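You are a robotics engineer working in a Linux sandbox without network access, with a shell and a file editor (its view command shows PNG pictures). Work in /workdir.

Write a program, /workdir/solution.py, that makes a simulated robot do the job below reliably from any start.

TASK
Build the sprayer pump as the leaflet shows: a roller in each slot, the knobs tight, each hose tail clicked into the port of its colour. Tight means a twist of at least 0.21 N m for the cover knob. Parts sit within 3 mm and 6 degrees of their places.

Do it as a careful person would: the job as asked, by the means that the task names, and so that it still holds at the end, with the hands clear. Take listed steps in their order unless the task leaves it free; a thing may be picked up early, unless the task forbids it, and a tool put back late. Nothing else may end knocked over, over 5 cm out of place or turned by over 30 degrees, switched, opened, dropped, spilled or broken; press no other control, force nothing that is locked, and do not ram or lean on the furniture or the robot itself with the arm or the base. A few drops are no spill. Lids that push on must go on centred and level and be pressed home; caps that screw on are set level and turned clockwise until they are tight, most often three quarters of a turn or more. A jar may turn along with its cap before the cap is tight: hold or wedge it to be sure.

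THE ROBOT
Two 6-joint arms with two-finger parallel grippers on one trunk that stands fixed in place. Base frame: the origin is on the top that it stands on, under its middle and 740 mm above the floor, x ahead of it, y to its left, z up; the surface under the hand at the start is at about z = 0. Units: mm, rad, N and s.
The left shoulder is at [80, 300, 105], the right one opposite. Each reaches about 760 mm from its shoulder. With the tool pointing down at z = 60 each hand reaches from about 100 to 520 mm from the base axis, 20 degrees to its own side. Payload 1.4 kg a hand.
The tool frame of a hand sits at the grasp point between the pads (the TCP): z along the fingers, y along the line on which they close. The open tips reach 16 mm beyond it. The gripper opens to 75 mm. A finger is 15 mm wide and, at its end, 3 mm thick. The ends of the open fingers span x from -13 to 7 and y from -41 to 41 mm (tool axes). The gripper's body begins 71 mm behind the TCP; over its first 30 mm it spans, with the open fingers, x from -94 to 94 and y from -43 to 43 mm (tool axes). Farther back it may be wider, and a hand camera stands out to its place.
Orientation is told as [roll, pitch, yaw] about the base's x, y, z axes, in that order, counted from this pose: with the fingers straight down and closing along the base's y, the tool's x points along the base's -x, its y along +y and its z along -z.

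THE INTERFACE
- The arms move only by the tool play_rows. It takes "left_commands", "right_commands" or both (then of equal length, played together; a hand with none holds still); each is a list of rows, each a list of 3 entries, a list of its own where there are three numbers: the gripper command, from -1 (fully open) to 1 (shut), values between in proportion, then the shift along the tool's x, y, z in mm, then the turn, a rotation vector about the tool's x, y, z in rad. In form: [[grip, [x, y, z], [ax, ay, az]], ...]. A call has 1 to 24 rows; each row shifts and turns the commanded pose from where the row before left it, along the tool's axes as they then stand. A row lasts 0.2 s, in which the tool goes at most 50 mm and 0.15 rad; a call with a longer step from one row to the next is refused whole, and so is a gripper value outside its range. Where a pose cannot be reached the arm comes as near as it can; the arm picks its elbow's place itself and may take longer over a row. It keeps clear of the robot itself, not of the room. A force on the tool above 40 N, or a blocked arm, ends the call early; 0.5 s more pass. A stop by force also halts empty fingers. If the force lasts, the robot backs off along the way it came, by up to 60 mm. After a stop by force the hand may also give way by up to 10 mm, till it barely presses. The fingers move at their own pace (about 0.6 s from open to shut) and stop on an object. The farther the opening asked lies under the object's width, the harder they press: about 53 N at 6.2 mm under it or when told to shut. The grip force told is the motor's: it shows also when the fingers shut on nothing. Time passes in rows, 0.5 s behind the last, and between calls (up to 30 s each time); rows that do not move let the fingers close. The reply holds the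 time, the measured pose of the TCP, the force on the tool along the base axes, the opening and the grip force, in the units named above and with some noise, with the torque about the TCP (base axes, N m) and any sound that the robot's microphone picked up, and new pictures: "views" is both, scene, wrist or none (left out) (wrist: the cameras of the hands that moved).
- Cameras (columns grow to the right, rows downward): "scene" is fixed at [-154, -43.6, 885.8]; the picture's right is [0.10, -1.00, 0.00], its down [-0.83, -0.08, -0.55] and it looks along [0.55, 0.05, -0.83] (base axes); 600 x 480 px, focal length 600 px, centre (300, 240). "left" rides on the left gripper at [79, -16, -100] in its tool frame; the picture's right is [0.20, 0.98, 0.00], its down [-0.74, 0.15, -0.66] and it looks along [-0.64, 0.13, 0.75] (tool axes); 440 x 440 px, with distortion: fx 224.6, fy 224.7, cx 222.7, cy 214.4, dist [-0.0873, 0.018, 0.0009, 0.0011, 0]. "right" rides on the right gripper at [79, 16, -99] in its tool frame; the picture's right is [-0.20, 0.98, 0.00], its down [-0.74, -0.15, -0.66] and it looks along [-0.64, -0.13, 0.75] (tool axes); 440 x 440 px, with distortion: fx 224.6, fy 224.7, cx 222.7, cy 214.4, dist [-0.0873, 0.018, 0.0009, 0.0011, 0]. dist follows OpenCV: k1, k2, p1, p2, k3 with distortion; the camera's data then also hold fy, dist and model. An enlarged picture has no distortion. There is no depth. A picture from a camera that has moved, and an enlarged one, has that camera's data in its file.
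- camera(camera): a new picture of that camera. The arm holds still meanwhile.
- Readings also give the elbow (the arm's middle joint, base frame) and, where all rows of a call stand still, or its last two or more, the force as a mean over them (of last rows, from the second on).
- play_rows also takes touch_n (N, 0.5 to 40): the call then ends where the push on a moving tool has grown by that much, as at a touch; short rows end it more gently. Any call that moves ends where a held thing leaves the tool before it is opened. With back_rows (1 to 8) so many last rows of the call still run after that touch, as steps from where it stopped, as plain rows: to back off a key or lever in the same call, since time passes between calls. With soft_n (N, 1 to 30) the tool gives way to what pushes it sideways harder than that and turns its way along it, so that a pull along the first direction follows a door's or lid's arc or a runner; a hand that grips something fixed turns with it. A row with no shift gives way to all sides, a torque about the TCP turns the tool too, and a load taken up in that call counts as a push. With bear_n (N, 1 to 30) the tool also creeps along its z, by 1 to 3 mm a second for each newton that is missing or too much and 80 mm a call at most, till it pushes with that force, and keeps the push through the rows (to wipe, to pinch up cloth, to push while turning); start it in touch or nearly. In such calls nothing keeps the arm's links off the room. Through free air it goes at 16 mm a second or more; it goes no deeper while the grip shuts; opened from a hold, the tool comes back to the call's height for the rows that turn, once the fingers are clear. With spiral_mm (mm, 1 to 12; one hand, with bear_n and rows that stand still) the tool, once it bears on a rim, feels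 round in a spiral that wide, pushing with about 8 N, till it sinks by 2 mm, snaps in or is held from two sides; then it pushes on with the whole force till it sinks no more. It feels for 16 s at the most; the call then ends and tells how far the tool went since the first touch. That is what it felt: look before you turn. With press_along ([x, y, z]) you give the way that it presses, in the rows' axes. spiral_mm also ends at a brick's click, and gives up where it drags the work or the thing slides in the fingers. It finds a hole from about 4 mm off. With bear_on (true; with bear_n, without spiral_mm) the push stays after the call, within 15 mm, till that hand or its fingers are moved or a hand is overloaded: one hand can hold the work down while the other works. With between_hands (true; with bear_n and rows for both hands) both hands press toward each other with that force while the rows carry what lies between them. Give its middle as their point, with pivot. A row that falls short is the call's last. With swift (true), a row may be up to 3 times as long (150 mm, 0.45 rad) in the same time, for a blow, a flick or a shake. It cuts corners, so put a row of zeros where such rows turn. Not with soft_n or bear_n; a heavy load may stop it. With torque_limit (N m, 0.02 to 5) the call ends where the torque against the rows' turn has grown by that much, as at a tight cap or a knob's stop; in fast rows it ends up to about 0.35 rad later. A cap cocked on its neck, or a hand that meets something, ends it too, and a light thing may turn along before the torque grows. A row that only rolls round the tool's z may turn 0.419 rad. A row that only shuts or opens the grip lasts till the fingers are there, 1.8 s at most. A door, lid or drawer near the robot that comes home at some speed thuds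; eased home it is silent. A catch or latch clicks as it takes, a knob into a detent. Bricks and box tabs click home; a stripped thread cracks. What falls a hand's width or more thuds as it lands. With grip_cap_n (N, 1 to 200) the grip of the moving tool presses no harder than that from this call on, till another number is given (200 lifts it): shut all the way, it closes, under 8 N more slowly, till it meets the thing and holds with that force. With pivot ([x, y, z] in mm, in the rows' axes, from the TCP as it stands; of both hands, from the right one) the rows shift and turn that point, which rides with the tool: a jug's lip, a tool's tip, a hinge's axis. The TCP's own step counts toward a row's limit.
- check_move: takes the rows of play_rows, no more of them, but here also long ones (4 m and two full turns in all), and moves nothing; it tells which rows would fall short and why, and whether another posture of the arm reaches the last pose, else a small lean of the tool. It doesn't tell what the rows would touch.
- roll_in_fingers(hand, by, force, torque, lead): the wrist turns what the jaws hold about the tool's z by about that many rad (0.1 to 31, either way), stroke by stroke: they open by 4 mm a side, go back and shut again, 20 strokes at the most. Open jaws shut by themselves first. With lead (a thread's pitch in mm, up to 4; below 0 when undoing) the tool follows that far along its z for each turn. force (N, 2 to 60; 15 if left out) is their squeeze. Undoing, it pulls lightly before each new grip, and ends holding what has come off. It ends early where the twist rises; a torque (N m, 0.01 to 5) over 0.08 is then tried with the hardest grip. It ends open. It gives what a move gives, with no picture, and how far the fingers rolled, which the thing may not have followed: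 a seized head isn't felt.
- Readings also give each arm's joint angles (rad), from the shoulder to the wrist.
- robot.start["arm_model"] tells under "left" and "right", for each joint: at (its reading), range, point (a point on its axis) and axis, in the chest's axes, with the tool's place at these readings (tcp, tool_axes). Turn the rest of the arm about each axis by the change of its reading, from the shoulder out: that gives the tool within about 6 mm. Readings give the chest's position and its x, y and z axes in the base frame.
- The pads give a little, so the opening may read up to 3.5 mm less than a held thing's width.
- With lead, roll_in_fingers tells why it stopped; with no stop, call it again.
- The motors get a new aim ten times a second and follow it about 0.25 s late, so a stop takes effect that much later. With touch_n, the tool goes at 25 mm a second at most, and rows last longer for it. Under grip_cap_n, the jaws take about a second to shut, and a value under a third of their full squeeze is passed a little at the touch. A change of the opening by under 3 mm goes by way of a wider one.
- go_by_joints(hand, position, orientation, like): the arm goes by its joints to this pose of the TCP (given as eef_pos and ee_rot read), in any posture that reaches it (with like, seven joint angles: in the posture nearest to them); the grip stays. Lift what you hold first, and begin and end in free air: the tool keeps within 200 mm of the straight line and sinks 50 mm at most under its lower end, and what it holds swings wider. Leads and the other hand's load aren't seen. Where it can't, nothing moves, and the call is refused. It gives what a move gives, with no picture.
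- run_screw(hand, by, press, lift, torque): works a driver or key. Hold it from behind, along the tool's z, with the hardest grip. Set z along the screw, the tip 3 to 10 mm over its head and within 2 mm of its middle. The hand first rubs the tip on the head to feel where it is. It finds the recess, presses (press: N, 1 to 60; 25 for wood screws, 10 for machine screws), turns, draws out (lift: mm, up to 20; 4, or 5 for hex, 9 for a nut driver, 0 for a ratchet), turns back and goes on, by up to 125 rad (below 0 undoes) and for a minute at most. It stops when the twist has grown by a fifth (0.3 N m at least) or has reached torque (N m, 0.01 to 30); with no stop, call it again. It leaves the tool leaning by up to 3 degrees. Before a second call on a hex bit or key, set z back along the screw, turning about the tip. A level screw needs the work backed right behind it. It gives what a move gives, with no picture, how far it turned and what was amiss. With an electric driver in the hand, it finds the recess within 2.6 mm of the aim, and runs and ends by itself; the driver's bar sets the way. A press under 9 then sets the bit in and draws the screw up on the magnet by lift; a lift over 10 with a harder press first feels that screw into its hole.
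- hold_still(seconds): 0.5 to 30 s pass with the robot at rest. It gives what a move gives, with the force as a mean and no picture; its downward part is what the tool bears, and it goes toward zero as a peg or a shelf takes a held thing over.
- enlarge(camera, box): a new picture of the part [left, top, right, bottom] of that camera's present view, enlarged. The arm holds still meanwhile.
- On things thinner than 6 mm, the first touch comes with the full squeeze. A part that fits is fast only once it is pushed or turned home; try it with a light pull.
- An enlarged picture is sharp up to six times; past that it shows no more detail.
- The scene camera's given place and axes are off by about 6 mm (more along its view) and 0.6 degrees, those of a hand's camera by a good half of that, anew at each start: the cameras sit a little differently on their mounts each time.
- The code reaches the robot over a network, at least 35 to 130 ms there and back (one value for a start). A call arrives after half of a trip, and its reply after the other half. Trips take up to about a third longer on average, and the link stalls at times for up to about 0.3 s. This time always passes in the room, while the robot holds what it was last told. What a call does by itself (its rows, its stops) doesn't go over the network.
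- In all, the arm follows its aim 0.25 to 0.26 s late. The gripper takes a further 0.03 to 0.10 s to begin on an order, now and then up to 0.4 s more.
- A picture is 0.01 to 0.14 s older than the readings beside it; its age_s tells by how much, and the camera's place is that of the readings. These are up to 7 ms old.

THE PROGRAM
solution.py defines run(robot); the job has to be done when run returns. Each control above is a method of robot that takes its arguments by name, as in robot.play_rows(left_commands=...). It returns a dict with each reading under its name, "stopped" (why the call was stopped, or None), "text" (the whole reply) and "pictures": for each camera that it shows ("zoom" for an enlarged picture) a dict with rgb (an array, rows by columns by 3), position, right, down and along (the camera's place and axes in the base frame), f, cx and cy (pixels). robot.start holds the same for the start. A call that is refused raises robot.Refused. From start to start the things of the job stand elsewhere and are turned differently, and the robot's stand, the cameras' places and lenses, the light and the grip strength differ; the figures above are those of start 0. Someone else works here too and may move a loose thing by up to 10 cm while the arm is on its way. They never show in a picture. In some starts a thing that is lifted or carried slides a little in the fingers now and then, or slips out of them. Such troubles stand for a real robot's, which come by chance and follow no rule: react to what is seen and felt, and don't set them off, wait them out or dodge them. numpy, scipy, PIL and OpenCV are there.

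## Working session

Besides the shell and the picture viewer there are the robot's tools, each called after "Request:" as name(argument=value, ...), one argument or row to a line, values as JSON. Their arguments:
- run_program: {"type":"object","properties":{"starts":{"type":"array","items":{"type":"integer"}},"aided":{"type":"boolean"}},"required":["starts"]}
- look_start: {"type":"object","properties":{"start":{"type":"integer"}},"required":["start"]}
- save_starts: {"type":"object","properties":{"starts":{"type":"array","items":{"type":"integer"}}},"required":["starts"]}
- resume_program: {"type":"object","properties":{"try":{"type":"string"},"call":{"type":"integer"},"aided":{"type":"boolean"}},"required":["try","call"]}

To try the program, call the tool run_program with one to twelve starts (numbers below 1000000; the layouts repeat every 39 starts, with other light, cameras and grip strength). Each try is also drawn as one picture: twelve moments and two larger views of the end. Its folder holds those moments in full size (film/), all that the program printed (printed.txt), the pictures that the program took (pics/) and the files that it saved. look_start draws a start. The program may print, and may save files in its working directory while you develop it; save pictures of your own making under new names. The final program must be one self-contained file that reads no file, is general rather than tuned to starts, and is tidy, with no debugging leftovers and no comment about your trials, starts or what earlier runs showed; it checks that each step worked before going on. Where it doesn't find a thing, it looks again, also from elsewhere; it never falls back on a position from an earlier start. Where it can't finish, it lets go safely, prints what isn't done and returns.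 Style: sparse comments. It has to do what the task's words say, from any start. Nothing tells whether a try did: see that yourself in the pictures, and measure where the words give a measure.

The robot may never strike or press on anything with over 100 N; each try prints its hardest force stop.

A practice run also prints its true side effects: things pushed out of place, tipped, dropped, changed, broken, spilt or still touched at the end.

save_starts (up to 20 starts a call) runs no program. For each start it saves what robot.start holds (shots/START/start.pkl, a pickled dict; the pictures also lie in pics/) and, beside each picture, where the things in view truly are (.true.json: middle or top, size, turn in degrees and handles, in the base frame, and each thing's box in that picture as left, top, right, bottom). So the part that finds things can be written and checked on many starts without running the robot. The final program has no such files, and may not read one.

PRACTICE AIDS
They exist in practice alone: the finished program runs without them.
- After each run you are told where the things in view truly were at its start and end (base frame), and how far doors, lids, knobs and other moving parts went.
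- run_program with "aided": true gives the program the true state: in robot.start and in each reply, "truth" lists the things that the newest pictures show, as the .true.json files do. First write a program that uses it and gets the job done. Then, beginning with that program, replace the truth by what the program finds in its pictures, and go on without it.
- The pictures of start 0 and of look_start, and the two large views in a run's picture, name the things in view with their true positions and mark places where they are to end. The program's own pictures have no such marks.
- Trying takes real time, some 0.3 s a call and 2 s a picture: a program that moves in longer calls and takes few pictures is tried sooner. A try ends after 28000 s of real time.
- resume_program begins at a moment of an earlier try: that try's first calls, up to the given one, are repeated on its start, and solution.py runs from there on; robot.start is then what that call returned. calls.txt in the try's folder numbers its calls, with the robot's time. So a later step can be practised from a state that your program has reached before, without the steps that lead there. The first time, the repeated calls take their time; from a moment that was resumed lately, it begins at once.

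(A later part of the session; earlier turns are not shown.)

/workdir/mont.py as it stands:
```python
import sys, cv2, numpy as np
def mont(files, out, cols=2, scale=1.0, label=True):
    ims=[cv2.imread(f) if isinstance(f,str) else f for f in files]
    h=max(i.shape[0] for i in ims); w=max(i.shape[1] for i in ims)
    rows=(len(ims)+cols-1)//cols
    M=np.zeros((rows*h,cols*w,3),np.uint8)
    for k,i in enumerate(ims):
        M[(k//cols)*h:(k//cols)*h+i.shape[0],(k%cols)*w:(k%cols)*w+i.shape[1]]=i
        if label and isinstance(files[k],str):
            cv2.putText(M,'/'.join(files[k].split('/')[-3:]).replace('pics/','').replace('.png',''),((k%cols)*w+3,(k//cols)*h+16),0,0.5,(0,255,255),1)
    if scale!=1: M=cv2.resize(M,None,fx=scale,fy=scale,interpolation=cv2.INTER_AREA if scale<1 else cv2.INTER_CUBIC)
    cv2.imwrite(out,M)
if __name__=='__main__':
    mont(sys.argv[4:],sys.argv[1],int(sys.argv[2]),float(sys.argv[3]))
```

View /workdir/tmp/a.png

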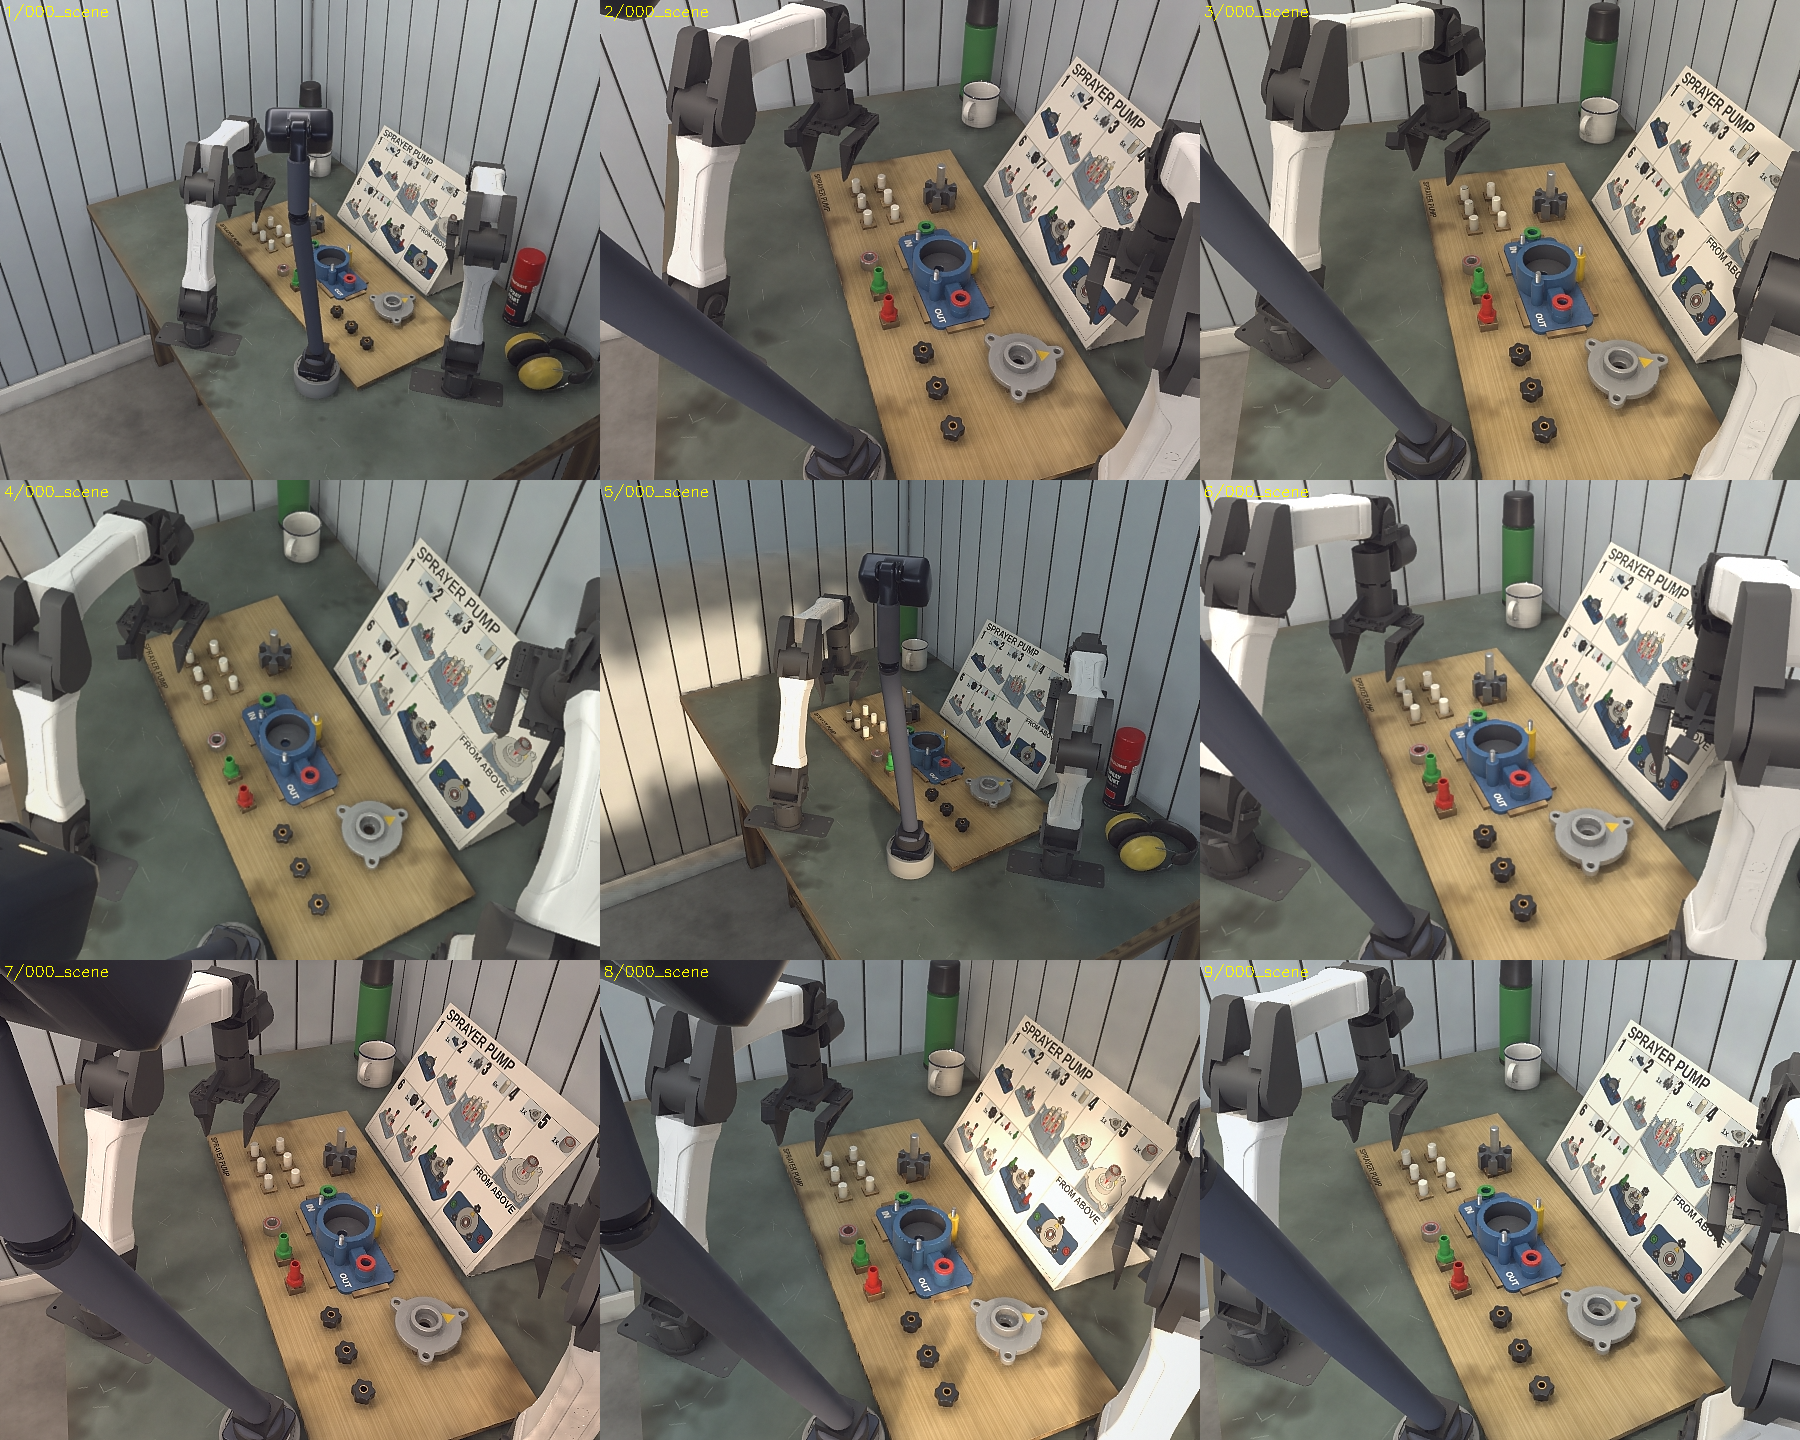

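View /workdir/tmp/b.png

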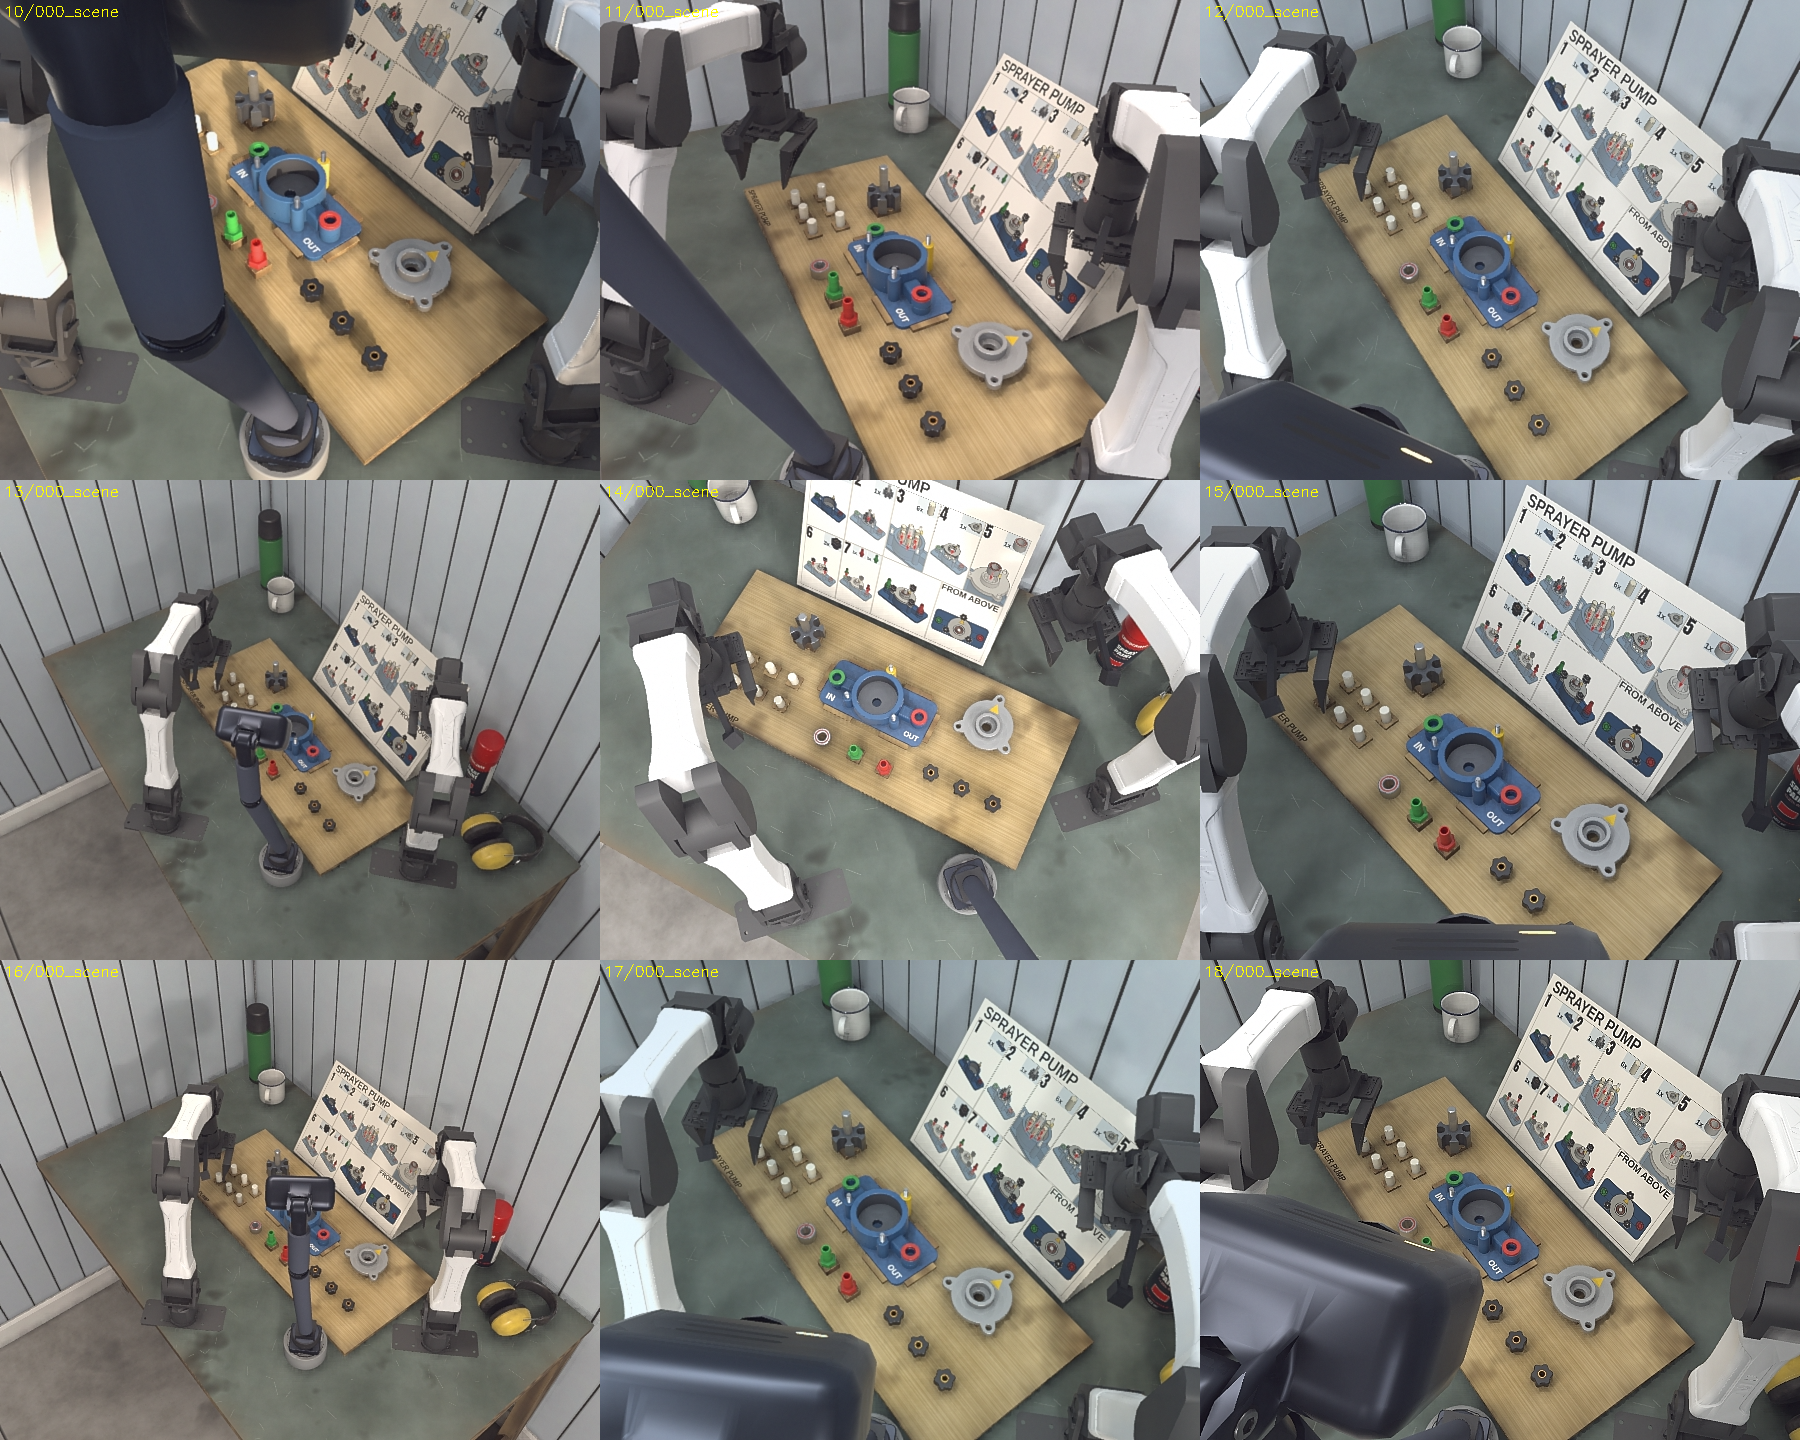

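```bash
cd /workdir; cat > solution.py <<'EOF'
import numpy as np, os, sys, time, pickle
from scipy.spatial.transform import Rotation as Rot
R0=np.diag([-1.,1,-1])
def pose(r,h='left'):
    T=np.eye(4); T[:3,:3]=Rot.from_euler('xyz',r[h+'_ee_rot']).as_matrix()@R0; T[:3,3]=r[h+'_eef_pos']; return T
def mk(p,yaw=0,pitch=0,roll=0):
    T=np.eye(4); T[:3,:3]=Rot.from_euler('xyz',[roll,pitch,yaw]).as_matrix()@R0; T[:3,3]=p; return T
def rows(A,B,g,step=30,ang=0.12,n=None):
    rv=Rot.from_matrix(A[:3,:3].T@B[:3,:3]).as_rotvec(); d=B[:3,3]-A[:3,3]
    n=n or int(max(1,np.ceil(np.linalg.norm(d)/step),np.ceil(np.linalg.norm(rv)/ang)))
    out=[]
    for i in range(n):
        Ri=A[:3,:3]@Rot.from_rotvec(rv*i/n).as_matrix()
        out.append([g,(Ri.T@d/n).tolist(),(rv/n).tolist()])
    return out
def run(robot):
    print(os.getcwd(), os.path.exists('/workdir/mont.py'), os.cpu_count())
    r=robot.start; C=pose(r)
    def rep(tag,r):
        M=pose(r)
        print(tag,'t',r['clock'],'err',np.round(M[:3,3]-C[:3,3],1),np.round(np.degrees(Rot.from_matrix(M[:3,:3]@C[:3,:3].T).as_rotvec()),2),'F',r['left_force'],r['left_torque'],r['left_joint angles'],r['stopped'])
    def go(T,tag,**k):
        nonlocal C
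        t=time.time()
        r=robot.play_rows(left_commands=rows(C,T,-1,**k)); C=T.copy(); rep(tag,r); return r
    for i in range(2):
        r=go(C,'zero')
    print(r['text']); print(r.keys())
    r=go(mk([400,296,200]),'up')
    r=go(C,'zero')
    r=go(mk([370,60,180],-0.6),'over')
    r=go(C,'zero'); r=go(C,'zero')
    r=robot.hold_still(seconds=2); rep('hold',r)
    for ax in range(3):
        for s in (1,1,1,1,1,1,-1,-1,-1,-1,-1,-1,-1,-1,-1,-1,1,1,1,1):
            T=C.copy(); T[ax,3]+=s
            r=go(T,'step %d %d'%(ax,s)); print('      ',r['left_eef_pos'])
    for i in range(4):
        T=C.copy(); T[2,3]-=10
        r=go(T,'down')
    for i in range(4):
        T=C.copy(); T[2,3]+=10
        r=go(T,'up')
    r=robot.camera(camera='left'); print(r['text'],r.keys()); print({k:v for k,v in r['pictures']['left'].items() if k!='rgb'})
    r=robot.enlarge(camera='left',box=[120,80,320,280]); print(r['text'],r.keys()); print({k:(v if k!='rgb' else v.shape) for k,v in r['pictures']['zoom'].items()})
    r=robot.enlarge(camera='left',box=[0,0,440,440]); print(r['text'],r.keys()); print({k:(v if k!='rgb' else v.shape) for k,v in r['pictures']['zoom'].items()})
    r=robot.enlarge(camera='left',box=[100,100,350,300]); print(r['text'],r.keys()); print({k:(v if k!='rgb' else v.shape) for k,v in r['pictures']['zoom'].items()})
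EOF
```

```text
(no output)
```

Request:
run_program(
  starts=[0],
  aided=true,
)

```text
start 0: the program ran to its end; ended at 60 s after 80 calls; force stops 0; side effects: none; picture: runs/003_start0/film.png
truly, at the start (base frame, mm): rotor middle [537.0, 134.0, 60.0], turned -135.0 degrees; roller middle [527.0, 258.0, 30.0], turned -135.0 degrees; roller middle [491.0, 223.0, 30.0], turned -135.0 degrees; roller middle [456.0, 187.0, 30.0], turned -135.0 degrees; roller middle [490.0, 295.0, 30.0], turned -135.0 degrees; roller middle [455.0, 260.0, 30.0], turned -135.0 degrees; roller middle [419.0, 224.0, 30.0], turned -135.0 degrees; pump cover middle [261.0, -140.0, 39.0], turned -135.0 degrees; bearing middle [329.0, 166.0, 24.0], turned -135.0 degrees; cover knob middle [202.0, -4.0, 26.0], turned -135.0 degrees; cover knob middle [158.0, -47.0, 26.0], turned -135.0 degrees; cover knob middle [114.0, -91.0, 26.0], turned -135.0 degrees; green hose tail middle [279.0, 117.0, 43.0], turned -135.0 degrees; red hose tail middle [237.0, 74.0, 43.0], turned -135.0 degrees; lid middle [315.0, -428.0, 173.0], turned -135.0 degrees; spray can middle [315.0, -428.0, 89.0], turned -135.0 degrees
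truly, at the end (base frame, mm): rotor middle [537.0, 134.0, 60.0], turned -135.0 degrees; roller middle [527.0, 258.0, 30.0], turned -135.0 degrees; roller middle [491.0, 223.0, 30.0], turned -135.0 degrees; roller middle [456.0, 187.0, 30.0], turned -135.0 degrees; roller middle [490.0, 295.0, 30.0], turned -135.0 degrees; roller middle [455.0, 260.0, 30.0], turned -135.0 degrees; roller middle [419.0, 224.0, 30.0], turned -135.0 degrees; pump cover middle [261.0, -140.0, 39.0], turned -135.0 degrees; bearing middle [329.0, 166.0, 24.0], turned -135.0 degrees; cover knob middle [202.0, -4.0, 26.0], turned -135.0 degrees; cover knob middle [158.0, -47.0, 26.0], turned -135.0 degrees; cover knob middle [114.0, -91.0, 26.0], turned -135.0 degrees; green hose tail middle [279.0, 117.0, 43.0], turned -135.0 degrees; red hose tail middle [237.0, 74.0, 43.0], turned -135.0 degrees; pump body middle [370.0, 40.0, 49.0], turned -135.0 degrees; lid middle [315.0, -428.0, 173.0], turned -135.0 degrees
7, 1.447, 1.566, 0.061] None
down t 56.0 err [  3.1  40.1 -42.9] [-0.36 -0.05  5.9 ] F [5.6, -3.5, 1.9] [0.01, 0.06, 0.01] [0.559, 0.571, 0.0, 1.159, 1.407, 1.566, 0.061] None
down t 56.8 err [  3.9  40.  -43.4] [-0.45 -0.19  5.96] F [7.5, -5.6, 2.0] [-0.01, 0.06, -0.01] [0.559, 0.571, 0.0, 1.201, 1.363, 1.566, 0.061] None
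up t 57.6 err [  6.7  37.6 -44.7] [-1.03 -0.92  5.84] F [-0.9, 0.5, -2.8] [-0.05, 0.0, -0.03] [0.56, 0.571, 0.0, 1.162, 1.384, 1.566, 0.061] None
up t 58.3 err [  6.2  37.2 -42.9] [-1.12 -1.06  5.78] F [-2.8, 1.5, -3.8] [-0.09, 0.0, 0.01] [0.56, 0.572, 0.0, 1.115, 1.429, 1.566, 0.061] None
up t 59.0 err [  5.6  38.1 -43.9] [-1.12 -1.06  5.9 ] F [-4.6, 3.5, -3.1] [-0.07, 0.01, 0.0] [0.559, 0.572, 0.0, 1.075, 1.466, 1.566, 0.061] None
up t 60.0 err [  4.5  38.9 -41.8] [-1.12 -1.06  5.9 ] F [-8.9, 5.3, -3.7] [-0.08, 0.0, 0.01] [0.559, 0.578, 0.0, 1.019, 1.517, 1.566, 0.061] None
taken dict_keys(['stopped', 'text', 'taken', 'truth', 'pictures'])
{'position': array([295.2, 124.2, 236.1]), 'right': array([ 0.2901,  0.9569, -0.0121]), 'down': array([ 0.7088, -0.2063,  0.6745]), 'along': array([ 0.643 , -0.2043, -0.7381]), 'f': 224.6, 'cx': 222.7, 'cy': 214.4, 'fy': 224.7, 'dist': array([-0.0873,  0.018 ,  0.0009,  0.0011,  0.    ]), 'model': 'radial', 'age_s': 0.102}
2.09 times; it has an f, cx and cy of its own dict_keys(['stopped', 'text', '2.09 times; it has an f, cx and cy of its own', 'truth', 'pictures'])
{'position': array([295.2, 124.2, 236.2]), 'right': array([ 0.2901,  0.9569, -0.012 ]), 'down': array([ 0.709 , -0.2064,  0.6742]), 'along': array([ 0.6427, -0.2042, -0.7384]), 'f': 470.3, 'cx': 226.8, 'cy': 297.6, 'age_s': 0.129, 'rgb': (440, 440, 3)}
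0.89 times; it has an f, cx and cy of its own dict_keys(['stopped', 'text', '0.89 times; it has an f, cx and cy of its own', 'truth', 'pictures'])
{'position': array([295.2, 124.2, 236.3]), 'right': array([ 0.2901,  0.9569, -0.0119]), 'down': array([ 0.7092, -0.2066,  0.674 ]), 'along': array([ 0.6425, -0.204 , -0.7386]), 'f': 200.4, 'cx': 223.8, 'cy': 215.3, 'age_s': 0.113, 'rgb': (440, 440, 3)}
1.67 times; it has an f, cx and cy of its own dict_keys(['stopped', 'text', '1.67 times; it has an f, cx and cy of its own', 'truth', 'pictures'])
{'position': array([295.1, 124.2, 236.3]), 'right': array([ 0.2901,  0.9569, -0.0118]), 'down': array([ 0.7095, -0.2067,  0.6737]), 'along': array([ 0.6423, -0.2039, -0.7389]), 'f': 376.0, 'cx': 216.3, 'cy': 246.4, 'age_s': 0.106, 'rgb': (440, 440, 3)}
```

```bash
cd /workdir; cut -c1-220 runs/$(ls runs | tail -1)/printed.txt | awk '/^step/{printf "%s", $0; getline; print $0; next} {print}' | sed 's/None//; s/   */ /g' | head -150
```

```text
/workdir/runs/003_start0 True 2
zero t 0.8 err [ 0. -0.2 0.1] [0. 0. 0.] F [0.0, -1.4, -0.2] [0.0, 0.03, 0.02] [0.005, 0.433, 0.0, 1.278, 1.422, 1.56, 0.014] 
zero t 1.5 err [ 0. -0.1 0.1] [0. 0. 0.] F [-0.2, -0.6, -0.2] [0.01, -0.03, 0.03] [0.005, 0.433, 0.0, 1.278, 1.422, 1.56, 0.014] 
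clock: 1.5
left_eef_pos: [399.6, 296.0, 129.6]
left_ee_rot: [-0.01, -0.009, 0.009]
left_force: [-0.2, -0.6, -0.2]
left_mean force: [-0.21, -0.28, -0.37]
left_torque: [0.01, -0.03, 0.03]
left_grip_width: 75.0
left_grip_force: 0.1
left_joint angles: [0.005, 0.433, 0.0, 1.278, 1.422, 1.56, 0.014]
left_elbow: [192.5, 298.0, 343.9]
right_eef_pos: [308.3, -296.3, 130.3]
right_ee_rot: [0.009, -0.005, -0.009]
right_force: [0.4, 0.3, -0.1]
right_mean force: [-0.2, 0.02, 0.02]
right_torque: [0.01, 0.0, 0.0]
right_grip_width: 75.1
right_grip_force: 0.1
right_joint angles: [0.007, 0.07, 0.0, 1.731, 1.335, 1.562, 0.014]
right_elbow: [97.9, -300.1, 367.6]
left joints allow a turn about the tool's z of: [2.094, -2.094]
chest position: [-0.0, 0.0, 105.2]
chest axes: [[1.0, 0.0, 0.0], [0.0, 1.0, 0.0], [0.0, 0.0, 1.0]]
dict_keys(['stopped', 'text', 'clock', 'left_eef_pos', 'left_ee_rot', 'left_force', 'left_mean force', 'left_torque', 'left_grip_width', 'left_grip_force', 'left_joint angles', 'left_elbow', 'right_eef_pos', 'right_ee_ro
up t 2.5 err [ 0.6 0.3 -44.7] [-0.62 -1.09 0.57] F [-9.5, -0.3, -4.4] [0.03, -0.05, 0.02] [0.003, 0.443, 0.0, 1.157, 1.522, 1.56, 0.014] 
zero t 3.2 err [ -0.5 0.1 -44.5] [-0.63 -0.92 0.57] F [-8.4, 0.3, -3.8] [-0.03, -0.06, 0.0] [0.003, 0.443, 0.0, 1.157, 1.525, 1.56, 0.014] 
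over t 5.2 err [ 7.8 40.8 -41.8] [-1.19 -0.95 5.67] F [-8.4, 5.1, -5.3] [-0.05, -0.02, -0.02] [0.552, 0.588, 0.0, 1.004, 1.524, 1.564, 0.051] 
zero t 5.9 err [ 7.7 41.2 -41.7] [-1.09 -1.01 5.67] F [-8.2, 5.4, -4.6] [-0.13, 0.0, -0.04] [0.552, 0.59, 0.0, 1.004, 1.525, 1.564, 0.051] 
zero t 6.7 err [ 7.7 41.2 -41.7] [-1.09 -1.01 5.67] F [-8.2, 4.3, -3.6] [-0.11, -0.01, 0.02] [0.552, 0.59, 0.0, 1.004, 1.525, 1.566, 0.051] 
hold t 9.2 err [ 7.8 41.1 -41.7] [-1.09 -1.01 5.67] F [-6.5, 3.8, -3.9] [-0.04, -0.01, -0.08] [0.552, 0.59, 0.0, 1.002, 1.525, 1.566, 0.051] 
step 0 1 t 9.9 err [ 6.6 40.7 -42. ] [-1.03 -0.91 5.55] F [-8.4, 4.8, -3.7] [-0.08, 0.0, -0.04] [0.552, 0.59, 0.0, 1.002, 1.525, 1.566, 0.051] [377.6, 100.7, 138.0]
step 0 1 t 10.7 err [ 5.6 40.6 -42.1] [-1.03 -0.91 5.55] F [-7.0, 4.7, -3.2] [-0.08, 0.01, -0.04] [0.552, 0.59, 0.0, 1.002, 1.525, 1.566, 0.051] [377.6, 100.6, 137.9]
step 0 1 t 11.4 err [ 4.6 40.5 -42.1] [-1.03 -0.91 5.55] F [-7.1, 4.1, -2.8] [-0.06, -0.02, -0.01] [0.552, 0.592, 0.0, 1.002, 1.525, 1.566, 0.051] [377.6, 100.5, 137.9]
step 0 1 t 12.2 err [ 4.6 40.2 -42.6] [-1.09 -1.01 5.67] F [-9.3, 5.8, -3.9] [-0.07, -0.03, -0.06] [0.552, 0.595, 0.0, 0.997, 1.525, 1.566, 0.051] [378.6, 100.2, 137.4]
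step 0 1 t 12.9 err [ 4.6 40.1 -42.8] [-1.09 -1.01 5.78] F [-9.0, 4.7, -5.3] [-0.07, -0.01, -0.04] [0.55, 0.597, 0.0, 0.993, 1.525, 1.566, 0.051] [379.6, 100.1, 137.2]
step 0 1 t 13.7 err [ 3.7 40.1 -42.8] [-1.09 -1.01 5.78] F [-8.6, 4.9, -3.8] [-0.14, -0.04, -0.06] [0.55, 0.597, 0.0, 0.993, 1.525, 1.566, 0.051] [379.7, 100.1, 137.2]
step 0 -1 t 14.4 err [ 4.4 40. -42.6] [-1.09 -1.01 5.67] F [1.4, -1.4, 0.7] [-0.1, 0.0, -0.07] [0.55, 0.597, 0.0, 0.993, 1.527, 1.566, 0.051] [379.4, 100.0, 137.4]
step 0 -1 t 15.2 err [ 4.8 39.7 -42.7] [-1.06 -0.96 5.55] F [2.3, -0.7, 1.9] [-0.08, 0.01, -0.06] [0.553, 0.597, 0.0, 0.993, 1.525, 1.566, 0.051] [378.8, 99.7, 137.3]
step 0 -1 t 15.9 err [ 5.6 39.7 -42.6] [-1.06 -0.96 5.55] F [2.6, -1.1, 2.4] [-0.1, -0.04, -0.1] [0.553, 0.597, 0.0, 0.995, 1.527, 1.566, 0.051] [378.6, 99.7, 137.4]
step 0 -1 t 16.6 err [ 6.1 39.1 -42.9] [-1.06 -0.96 5.55] F [5.7, -1.8, 2.2] [-0.08, 0.0, -0.08] [0.555, 0.595, 0.0, 0.995, 1.527, 1.566, 0.052] [378.1, 99.1, 137.1]
step 0 -1 t 17.4 err [ 5.1 40. -44.6] [-0.76 -0.47 5.55] F [10.0, -5.1, 3.0] [-0.07, 0.03, -0.07] [0.555, 0.593, 0.0, 1.007, 1.525, 1.566, 0.052] [376.1, 100.0, 135.4]
step 0 -1 t 18.1 err [ 5.5 40.3 -44.2] [-0.76 -0.47 5.55] F [9.9, -5.5, 3.6] [-0.04, 0.04, -0.05] [0.555, 0.59, 0.0, 1.011, 1.525, 1.566, 0.052] [375.5, 100.3, 135.8]
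step 0 -1 t 18.9 err [ 4.6 39.2 -43.6] [-0.76 -0.47 5.44] F [9.3, -5.2, 2.9] [-0.08, 0.02, -0.06] [0.56, 0.586, 0.0, 1.016, 1.525, 1.566, 0.056] [373.6, 99.2, 136.4]
step 0 -1 t 19.6 err [ 4.8 39.7 -43.3] [-0.76 -0.47 5.55] F [9.9, -4.9, 2.9] [-0.08, 0.06, -0.07] [0.56, 0.583, 0.0, 1.019, 1.525, 1.566, 0.058] [372.8, 99.7, 136.7]
step 0 -1 t 20.3 err [ 2.6 41. -43.9] [-0.45 -0.19 5.56] F [9.5, -4.5, 3.0] [-0.05, 0.09, -0.09] [0.562, 0.574, 0.0, 1.038, 1.524, 1.566, 0.059] [369.6, 101.0, 136.1]
step 0 -1 t 21.1 err [ 2.8 40.2 -43.4] [-0.61 -0.23 5.61] F [9.3, -5.2, 3.3] [0.02, 0.07, -0.07] [0.564, 0.571, 0.0, 1.04, 1.522, 1.566, 0.061] [368.8, 100.2, 136.6]
step 0 1 t 21.8 err [ 2.1 40.7 -43.5] [-0.55 -0.13 5.67] F [-1.2, 1.1, -2.8] [-0.03, 0.04, -0.08] [0.562, 0.571, 0.0, 1.04, 1.522, 1.566, 0.061] [369.1, 100.7, 136.5]
step 0 1 t 22.6 err [ 1.2 40.6 -43.5] [-0.55 -0.13 5.67] F [-0.1, 1.2, -3.0] [-0.03, 0.06, -0.07] [0.562, 0.571, 0.0, 1.04, 1.522, 1.566, 0.061] [369.2, 100.6, 136.5]
step 0 1 t 23.3 err [ 2.1 39.9 -41.8] [-0.82 -0.57 5.67] F [-7.4, 4.8, -3.7] [-0.02, -0.01, -0.04] [0.562, 0.572, 0.0, 1.03, 1.522, 1.566, 0.061] [371.1, 99.9, 138.2]
step 0 1 t 24.1 err [ 2.9 39.2 -41.1] [-0.97 -0.82 5.78] F [-8.4, 5.6, -4.3] [-0.06, 0.02, 0.0] [0.56, 0.576, 0.0, 1.019, 1.524, 1.566, 0.061] [372.9, 99.2, 138.9]
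step 1 1 t 24.8 err [ 2.8 39.4 -41.7] [-0.94 -0.77 5.9 ] F [2.3, -2.9, 1.9] [-0.1, 0.0, 0.03] [0.559, 0.576, 0.0, 1.025, 1.522, 1.566, 0.061] [372.8, 100.4, 138.3]
step 1 1 t 25.5 err [ 3.1 39. -41.9] [-0.88 -0.67 5.95] F [2.2, -1.9, 3.2] [-0.1, 0.04, 0.0] [0.557, 0.576, 0.0, 1.026, 1.522, 1.566, 0.061] [373.1, 101.0, 138.1]
step 1 1 t 26.3 err [ 1.6 39.9 -44.2] [-0.61 -0.23 6.07] F [5.6, -4.6, 2.4] [-0.04, 0.09, 0.05] [0.555, 0.574, 0.0, 1.038, 1.522, 1.566, 0.061] [371.6, 102.9, 135.8]
step 1 1 t 27.0 err [ 1.8 39.9 -44.4] [-0.55 -0.14 6.3 ] F [9.1, -5.8, 2.9] [-0.05, 0.07, 0.04] [0.552, 0.572, 0.0, 1.042, 1.52, 1.566, 0.061] [371.8, 103.9, 135.6]
step 1 1 t 27.8 err [ 1.8 39. -44.4] [-0.55 -0.14 6.3 ] F [7.9, -4.9, 2.0] [0.02, 0.07, 0.05] [0.552, 0.572, 0.0, 1.042, 1.52, 1.566, 0.061] [371.8, 104.0, 135.6]
step 1 1 t 28.5 err [ 1.8 39.3 -43.6] [-0.61 -0.23 6.36] F [8.5, -6.1, 3.1] [-0.04, 0.08, 0.05] [0.548, 0.569, 0.0, 1.044, 1.52, 1.566, 0.059] [371.8, 105.3, 136.4]
step 1 -1 t 29.2 err [ 1.8 40.4 -43.6] [-0.61 -0.23 6.36] F [8.1, -5.2, 3.2] [-0.03, 0.08, 0.04] [0.548, 0.569, 0.0, 1.044, 1.52, 1.566, 0.059] [371.8, 105.4, 136.4]
step 1 -1 t 30.0 err [ 2.2 40.4 -43.3] [-0.64 -0.28 6.24] F [-4.1, 1.7, -4.0] [-0.04, 0.06, 0.04] [0.55, 0.571, 0.0, 1.038, 1.52, 1.566, 0.059] [372.2, 104.4, 136.7]
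step 1 -1 t 30.7 err [ 2.2 41.3 -43.3] [-0.7 -0.38 6.24] F [-3.8, 3.6, -3.3] [-0.04, 0.05, 0.02] [0.55, 0.571, 0.0, 1.038, 1.52, 1.566, 0.061] [372.2, 104.3, 136.7]
step 1 -1 t 31.5 err [ 2.9 41. -42.2] [-0.82 -0.58 6.18] F [-7.2, 4.3, -3.9] [-0.01, 0.07, 0.01] [0.552, 0.572, 0.0, 1.033, 1.52, 1.566, 0.061] [372.9, 103.0, 137.8]
step 1 -1 t 32.2 err [ 2.8 41.7 -42.2] [-0.82 -0.58 6.18] F [-2.9, 2.5, -1.7] [-0.02, 0.08, 0.0] [0.553, 0.572, 0.0, 1.033, 1.52, 1.566, 0.061] [372.8, 102.7, 137.8]
step 1 -1 t 32.9 err [ 2.9 41.9 -42.3] [-0.85 -0.62 6.07] F [-8.4, 6.4, -4.3] [-0.02, 0.03, -0.02] [0.555, 0.574, 0.0, 1.03, 1.52, 1.566, 0.061] [372.9, 101.9, 137.7]
step 1 -1 t 33.7 err [ 3.4 41. -42.2] [-0.91 -0.72 5.9 ] F [-7.7, 5.9, -4.2] [-0.08, 0.0, -0.08] [0.559, 0.578, 0.0, 1.023, 1.522, 1.566, 0.061] [373.4, 100.0, 137.8]
step 1 -1 t 34.4 err [ 3.6 41.3 -42.2] [-0.97 -0.82 5.78] F [-8.4, 5.9, -4.2] [-0.03, -0.02, -0.06] [0.56, 0.579, 0.0, 1.019, 1.522, 1.566, 0.061] [373.6, 99.3, 137.8]
step 1 -1 t 35.2 err [ 4.5 40.7 -41.6] [-1.06 -0.96 5.67] F [-7.9, 6.0, -4.1] [-0.08, -0.01, -0.02] [0.562, 0.585, 0.0, 1.009, 1.524, 1.566, 0.061] [374.5, 97.7, 138.4]
step 1 -1 t 35.9 err [ 4.9 41.1 -42. ] [-1.03 -0.91 5.67] F [-8.1, 5.3, -4.8] [-0.06, -0.01, -0.06] [0.562, 0.588, 0.0, 1.004, 1.525, 1.566, 0.061] [374.9, 97.1, 138.0]
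step 1 1 t 36.6 err [ 4.7 40.2 -42.2] [-1.03 -0.91 5.67] F [2.0, -0.5, 2.1] [-0.04, 0.03, -0.03] [0.562, 0.588, 0.0, 1.007, 1.525, 1.566, 0.061] [374.7, 97.2, 137.8]
step 1 1 t 37.4 err [ 3.8 40.6 -43.7] [-0.82 -0.57 5.78] F [6.0, -2.6, 3.1] [-0.07, 0.04, -0.02] [0.56, 0.586, 0.0, 1.016, 1.524, 1.566, 0.061] [373.8, 98.6, 136.3]
step 1 1 t 38.2 err [ 3.8 39.7 -43.7] [-0.82 -0.57 5.78] F [4.4, -2.4, 2.6] [-0.06, 0.03, -0.05] [0.56, 0.586, 0.0, 1.016, 1.524, 1.566, 0.061] [373.8, 98.7, 136.3]
step 1 1 t 38.9 err [ 3.8 38.7 -43.7] [-0.82 -0.57 5.78] F [4.4, -3.1, 1.9] [-0.03, 0.05, -0.03] [0.56, 0.586, 0.0, 1.016, 1.524, 1.566, 0.061] [373.8, 98.7, 136.3]
step 2 1 t 39.6 err [ 4.3 39.1 -44.4] [-0.82 -0.57 5.84] F [-3.3, 2.7, -2.8] [-0.08, 0.02, -0.03] [0.559, 0.586, 0.0, 1.014, 1.525, 1.566, 0.061] [374.3, 99.1, 136.6]
step 2 1 t 40.4 err [ 4.6 39.1 -44.7] [-0.88 -0.67 5.84] F [-3.3, 2.2, -4.1] [-0.06, -0.03, -0.05] [0.559, 0.586, 0.0, 1.011, 1.525, 1.566, 0.061] [374.6, 99.1, 137.3]
step 2 1 t 41.1 err [ 4.6 39.1 -45.7] [-0.88 -0.67 5.84] F [-2.6, 2.7, -3.8] [-0.07, -0.03, -0.01] [0.559, 0.586, 0.0, 1.011, 1.527, 1.566, 0.061] [374.6, 99.1, 137.3]
step 2 1 t 41.9 err [ 4.5 39.3 -46.4] [-0.91 -0.72 5.84] F [5.5, -3.2, 1.6] [-0.05, 0.0, -0.03] [0.559, 0.586, 0.0, 1.011, 1.527, 1.566, 0.061] [374.5, 99.3, 137.6]
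step 2 1 t 42.6 err [ 3.9 40. -46.6] [-0.82 -0.57 5.84] F [-0.1, -0.1, -3.9] [-0.07, 0.02, -0.05] [0.559, 0.586, 0.0, 1.009, 1.531, 1.566, 0.061] [373.9, 100.0, 138.4]
step 2 1 t 43.3 err [ 3.7 40.5 -46.2] [-0.91 -0.72 5.95] F [8.9, -5.7, 3.6] [-0.06, 0.0, 0.01] [0.557, 0.581, 0.0, 1.011, 1.531, 1.566, 0.061] [373.7, 100.5, 139.8]
step 2 -1 t 44.1 err [ 3.6 40.6 -45.1] [-0.91 -0.72 5.95] F [8.6, -5.7, 3.5] [-0.08, 0.0, 0.02] [0.557, 0.579, 0.0, 1.012, 1.531, 1.566, 0.061] [373.6, 100.6, 139.9]
step 2 -1 t 44.8 err [ 2.7 41.6 -44.8] [-0.82 -0.57 5.96] F [8.8, -6.3, 2.4] [-0.08, 0.04, 0.02] [0.557, 0.578, 0.0, 1.019, 1.529, 1.566, 0.061] [372.7, 101.6, 139.2]
step 2 -1 t 45.6 err [ 2.5 41.2 -43.9] [-0.82 -0.57 5.96] F [3.2, -1.8, 0.7] [0.03, 0.01, 0.02] [0.557, 0.578, 0.0, 1.019, 1.529, 1.566, 0.061] [372.5, 101.2, 139.1]
step 2 -1 t 46.3 err [ 2.2 41. -43.5] [-0.76 -0.48 5.84] F [7.2, -4.8, 3.7] [-0.05, 0.11, 0.01] [0.559, 0.578, 0.0, 1.023, 1.527, 1.566, 0.061] [372.2, 101.0, 138.5]
step 2 -1 t 47.0 err [ 1.8 41.2 -43.9] [-0.6 -0.44 5.84] F [7.6, -6.3, 3.4] [-0.04, 0.08, -0.01] [0.559, 0.576, 0.0, 1.03, 1.524, 1.566, 0.061] [371.8, 101.2, 137.1]
step 2 -1 t 47.8 err [ 2.1 41.1 -43.2] [-0.66 -0.54 5.84] F [7.9, -4.4, 3.7] [-0.05, 0.09, -0.01] [0.559, 0.576, 0.0, 1.03, 1.52, 1.566, 0.061] [372.1, 101.1, 136.8]
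step 2 -1 t 48.5 err [ 2.2 41.1 -43.5] [-0.57 -0.39 5.9 ] F [-2.2, 0.8, -3.6] [0.0, 0.04, 0.0] [0.559, 0.576, 0.0, 1.035, 1.518, 1.566, 0.061] [372.2, 101.1, 135.5]
step 2 -1 t 49.3 err [ 1.7 41.1 -43.2] [-0.51 -0.29 5.9 ] F [7.0, -4.5, 3.2] [-0.01, 0.08, 0.0] [0.559, 0.576, 0.0, 1.038, 1.517, 1.566, 0.061] [371.7, 101.1, 134.8]
step 2 -1 t 50.0 err [ 2. 41.4 -43.5] [-0.51 -0.29 5.9 ] F [6.6, -3.7, 3.4] [-0.01, 0.06, -0.01] [0.557, 0.576, 0.0, 1.045, 1.511, 1.566, 0.061] [372.0, 101.4, 133.5]
step 2 -1 t 50.8 err [ 2.5 41.3 -42.7] [-0.54 -0.34 5.96] F [3.5, -3.7, 2.5] [0.01, 0.1, 0.01] [0.557, 0.576, 0.0, 1.045, 1.51, 1.566, 0.061] [372.5, 101.3, 133.3]
step 2 1 t 51.5 err [ 2. 40.4 -43.9] [-0.57 -0.39 5.79] F [-2.2, 1.4, -1.4] [-0.02, 0.06, -0.01] [0.56, 0.576, 0.0, 1.045, 1.51, 1.566, 0.061] [372.0, 100.4, 133.1]
step 2 1 t 52.2 err [ 3.3 39.9 -43.4] [-0.88 -0.67 5.9 ] F [-5.3, 3.1, -4.1] [-0.03, -0.04, -0.01] [0.559, 0.578, 0.0, 1.037, 1.51, 1.566, 0.061] [373.3, 99.9, 134.6]
step 2 1 t 53.0 err [ 4.1 40. -43.8] [-0.91 -0.72 5.84] F [-5.9, 4.2, -3.6] [-0.07, -0.01, 0.0] [0.559, 0.578, 0.0, 1.033, 1.51, 1.566, 0.061] [374.1, 100.0, 135.2]
step 2 1 t 53.7 err [ 4.1 39.8 -44.4] [-0.97 -0.82 5.84] F [-5.7, 2.5, -4.3] [-0.07, -0.02, 0.0] [0.559, 0.578, 0.0, 1.031, 1.511, 1.566, 0.061] [374.1, 99.8, 135.6]
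down t 54.5 err [ 1.2 41.3 -43.7] [-0.3 0.05 5.84] F [7.9, -5.2, 2.3] [0.03, 0.08, -0.02] [0.559, 0.574, 0.0, 1.077, 1.487, 1.566, 0.061] 
down t 55.2 err [ 2.4 40.5 -42.9] [-0.39 -0.1 5.9 ] F [6.4, -4.1, 2.1] [0.01, 0.13, -0.03] [0.559, 0.572, 0.0, 1.117, 1.447, 1.566, 0.061] 
down t 56.0 err [ 3.1 40.1 -42.9] [-0.36 -0.05 5.9 ] F [5.6, -3.5, 1.9] [0.01, 0.06, 0.01] [0.559, 0.571, 0.0, 1.159, 1.407, 1.566, 0.061] 
down t 56.8 err [ 3.9 40. -43.4] [-0.45 -0.19 5.96] F [7.5, -5.6, 2.0] [-0.01, 0.06, -0.01] [0.559, 0.571, 0.0, 1.201, 1.363, 1.566, 0.061] 
up t 57.6 err [ 6.7 37.6 -44.7] [-1.03 -0.92 5.84] F [-0.9, 0.5, -2.8] [-0.05, 0.0, -0.03] [0.56, 0.571, 0.0, 1.162, 1.384, 1.566, 0.061] 
up t 58.3 err [ 6.2 37.2 -42.9] [-1.12 -1.06 5.78] F [-2.8, 1.5, -3.8] [-0.09, 0.0, 0.01] [0.56, 0.572, 0.0, 1.115, 1.429, 1.566, 0.061] 
up t 59.0 err [ 5.6 38.1 -43.9] [-1.12 -1.06 5.9 ] F [-4.6, 3.5, -3.1] [-0.07, 0.01, 0.0] [0.559, 0.572, 0.0, 1.075, 1.466, 1.566, 0.061] 
up t 60.0 err [ 4.5 38.9 -41.8] [-1.12 -1.06 5.9 ] F [-8.9, 5.3, -3.7] [-0.08, 0.0, 0.01] [0.559, 0.578, 0.0, 1.019, 1.517, 1.566, 0.061] 
taken dict_keys(['stopped', 'text', 'taken', 'truth', 'pictures'])
{'position': array([295.2, 124.2, 236.1]), 'right': array([ 0.2901, 0.9569, -0.0121]), 'down': array([ 0.7088, -0.2063, 0.6745]), 'along': array([ 0.643 , -0.2043, -0.7381]), 'f': 224.6, 'cx': 222.7, 'cy': 214.4, 'fy':
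2.09 times; it has an f, cx and cy of its own dict_keys(['stopped', 'text', '2.09 times; it has an f, cx and cy of its own', 'truth', 'pictures'])
{'position': array([295.2, 124.2, 236.2]), 'right': array([ 0.2901, 0.9569, -0.012 ]), 'down': array([ 0.709 , -0.2064, 0.6742]), 'along': array([ 0.6427, -0.2042, -0.7384]), 'f': 470.3, 'cx': 226.8, 'cy': 297.6, 'age_
0.89 times; it has an f, cx and cy of its own dict_keys(['stopped', 'text', '0.89 times; it has an f, cx and cy of its own', 'truth', 'pictures'])
{'position': array([295.2, 124.2, 236.3]), 'right': array([ 0.2901, 0.9569, -0.0119]), 'down': array([ 0.7092, -0.2066, 0.674 ]), 'along': array([ 0.6425, -0.204 , -0.7386]), 'f': 200.4, 'cx': 223.8, 'cy': 215.3, 'age_
1.67 times; it has an f, cx and cy of its own dict_keys(['stopped', 'text', '1.67 times; it has an f, cx and cy of its own', 'truth', 'pictures'])
{'position': array([295.1, 124.2, 236.3]), 'right': array([ 0.2901, 0.9569, -0.0118]), 'down': array([ 0.7095, -0.2067, 0.6737]), 'along': array([ 0.6423, -0.2039, -0.7389]), 'f': 376.0, 'cx': 216.3, 'cy': 246.4, 'age_
```

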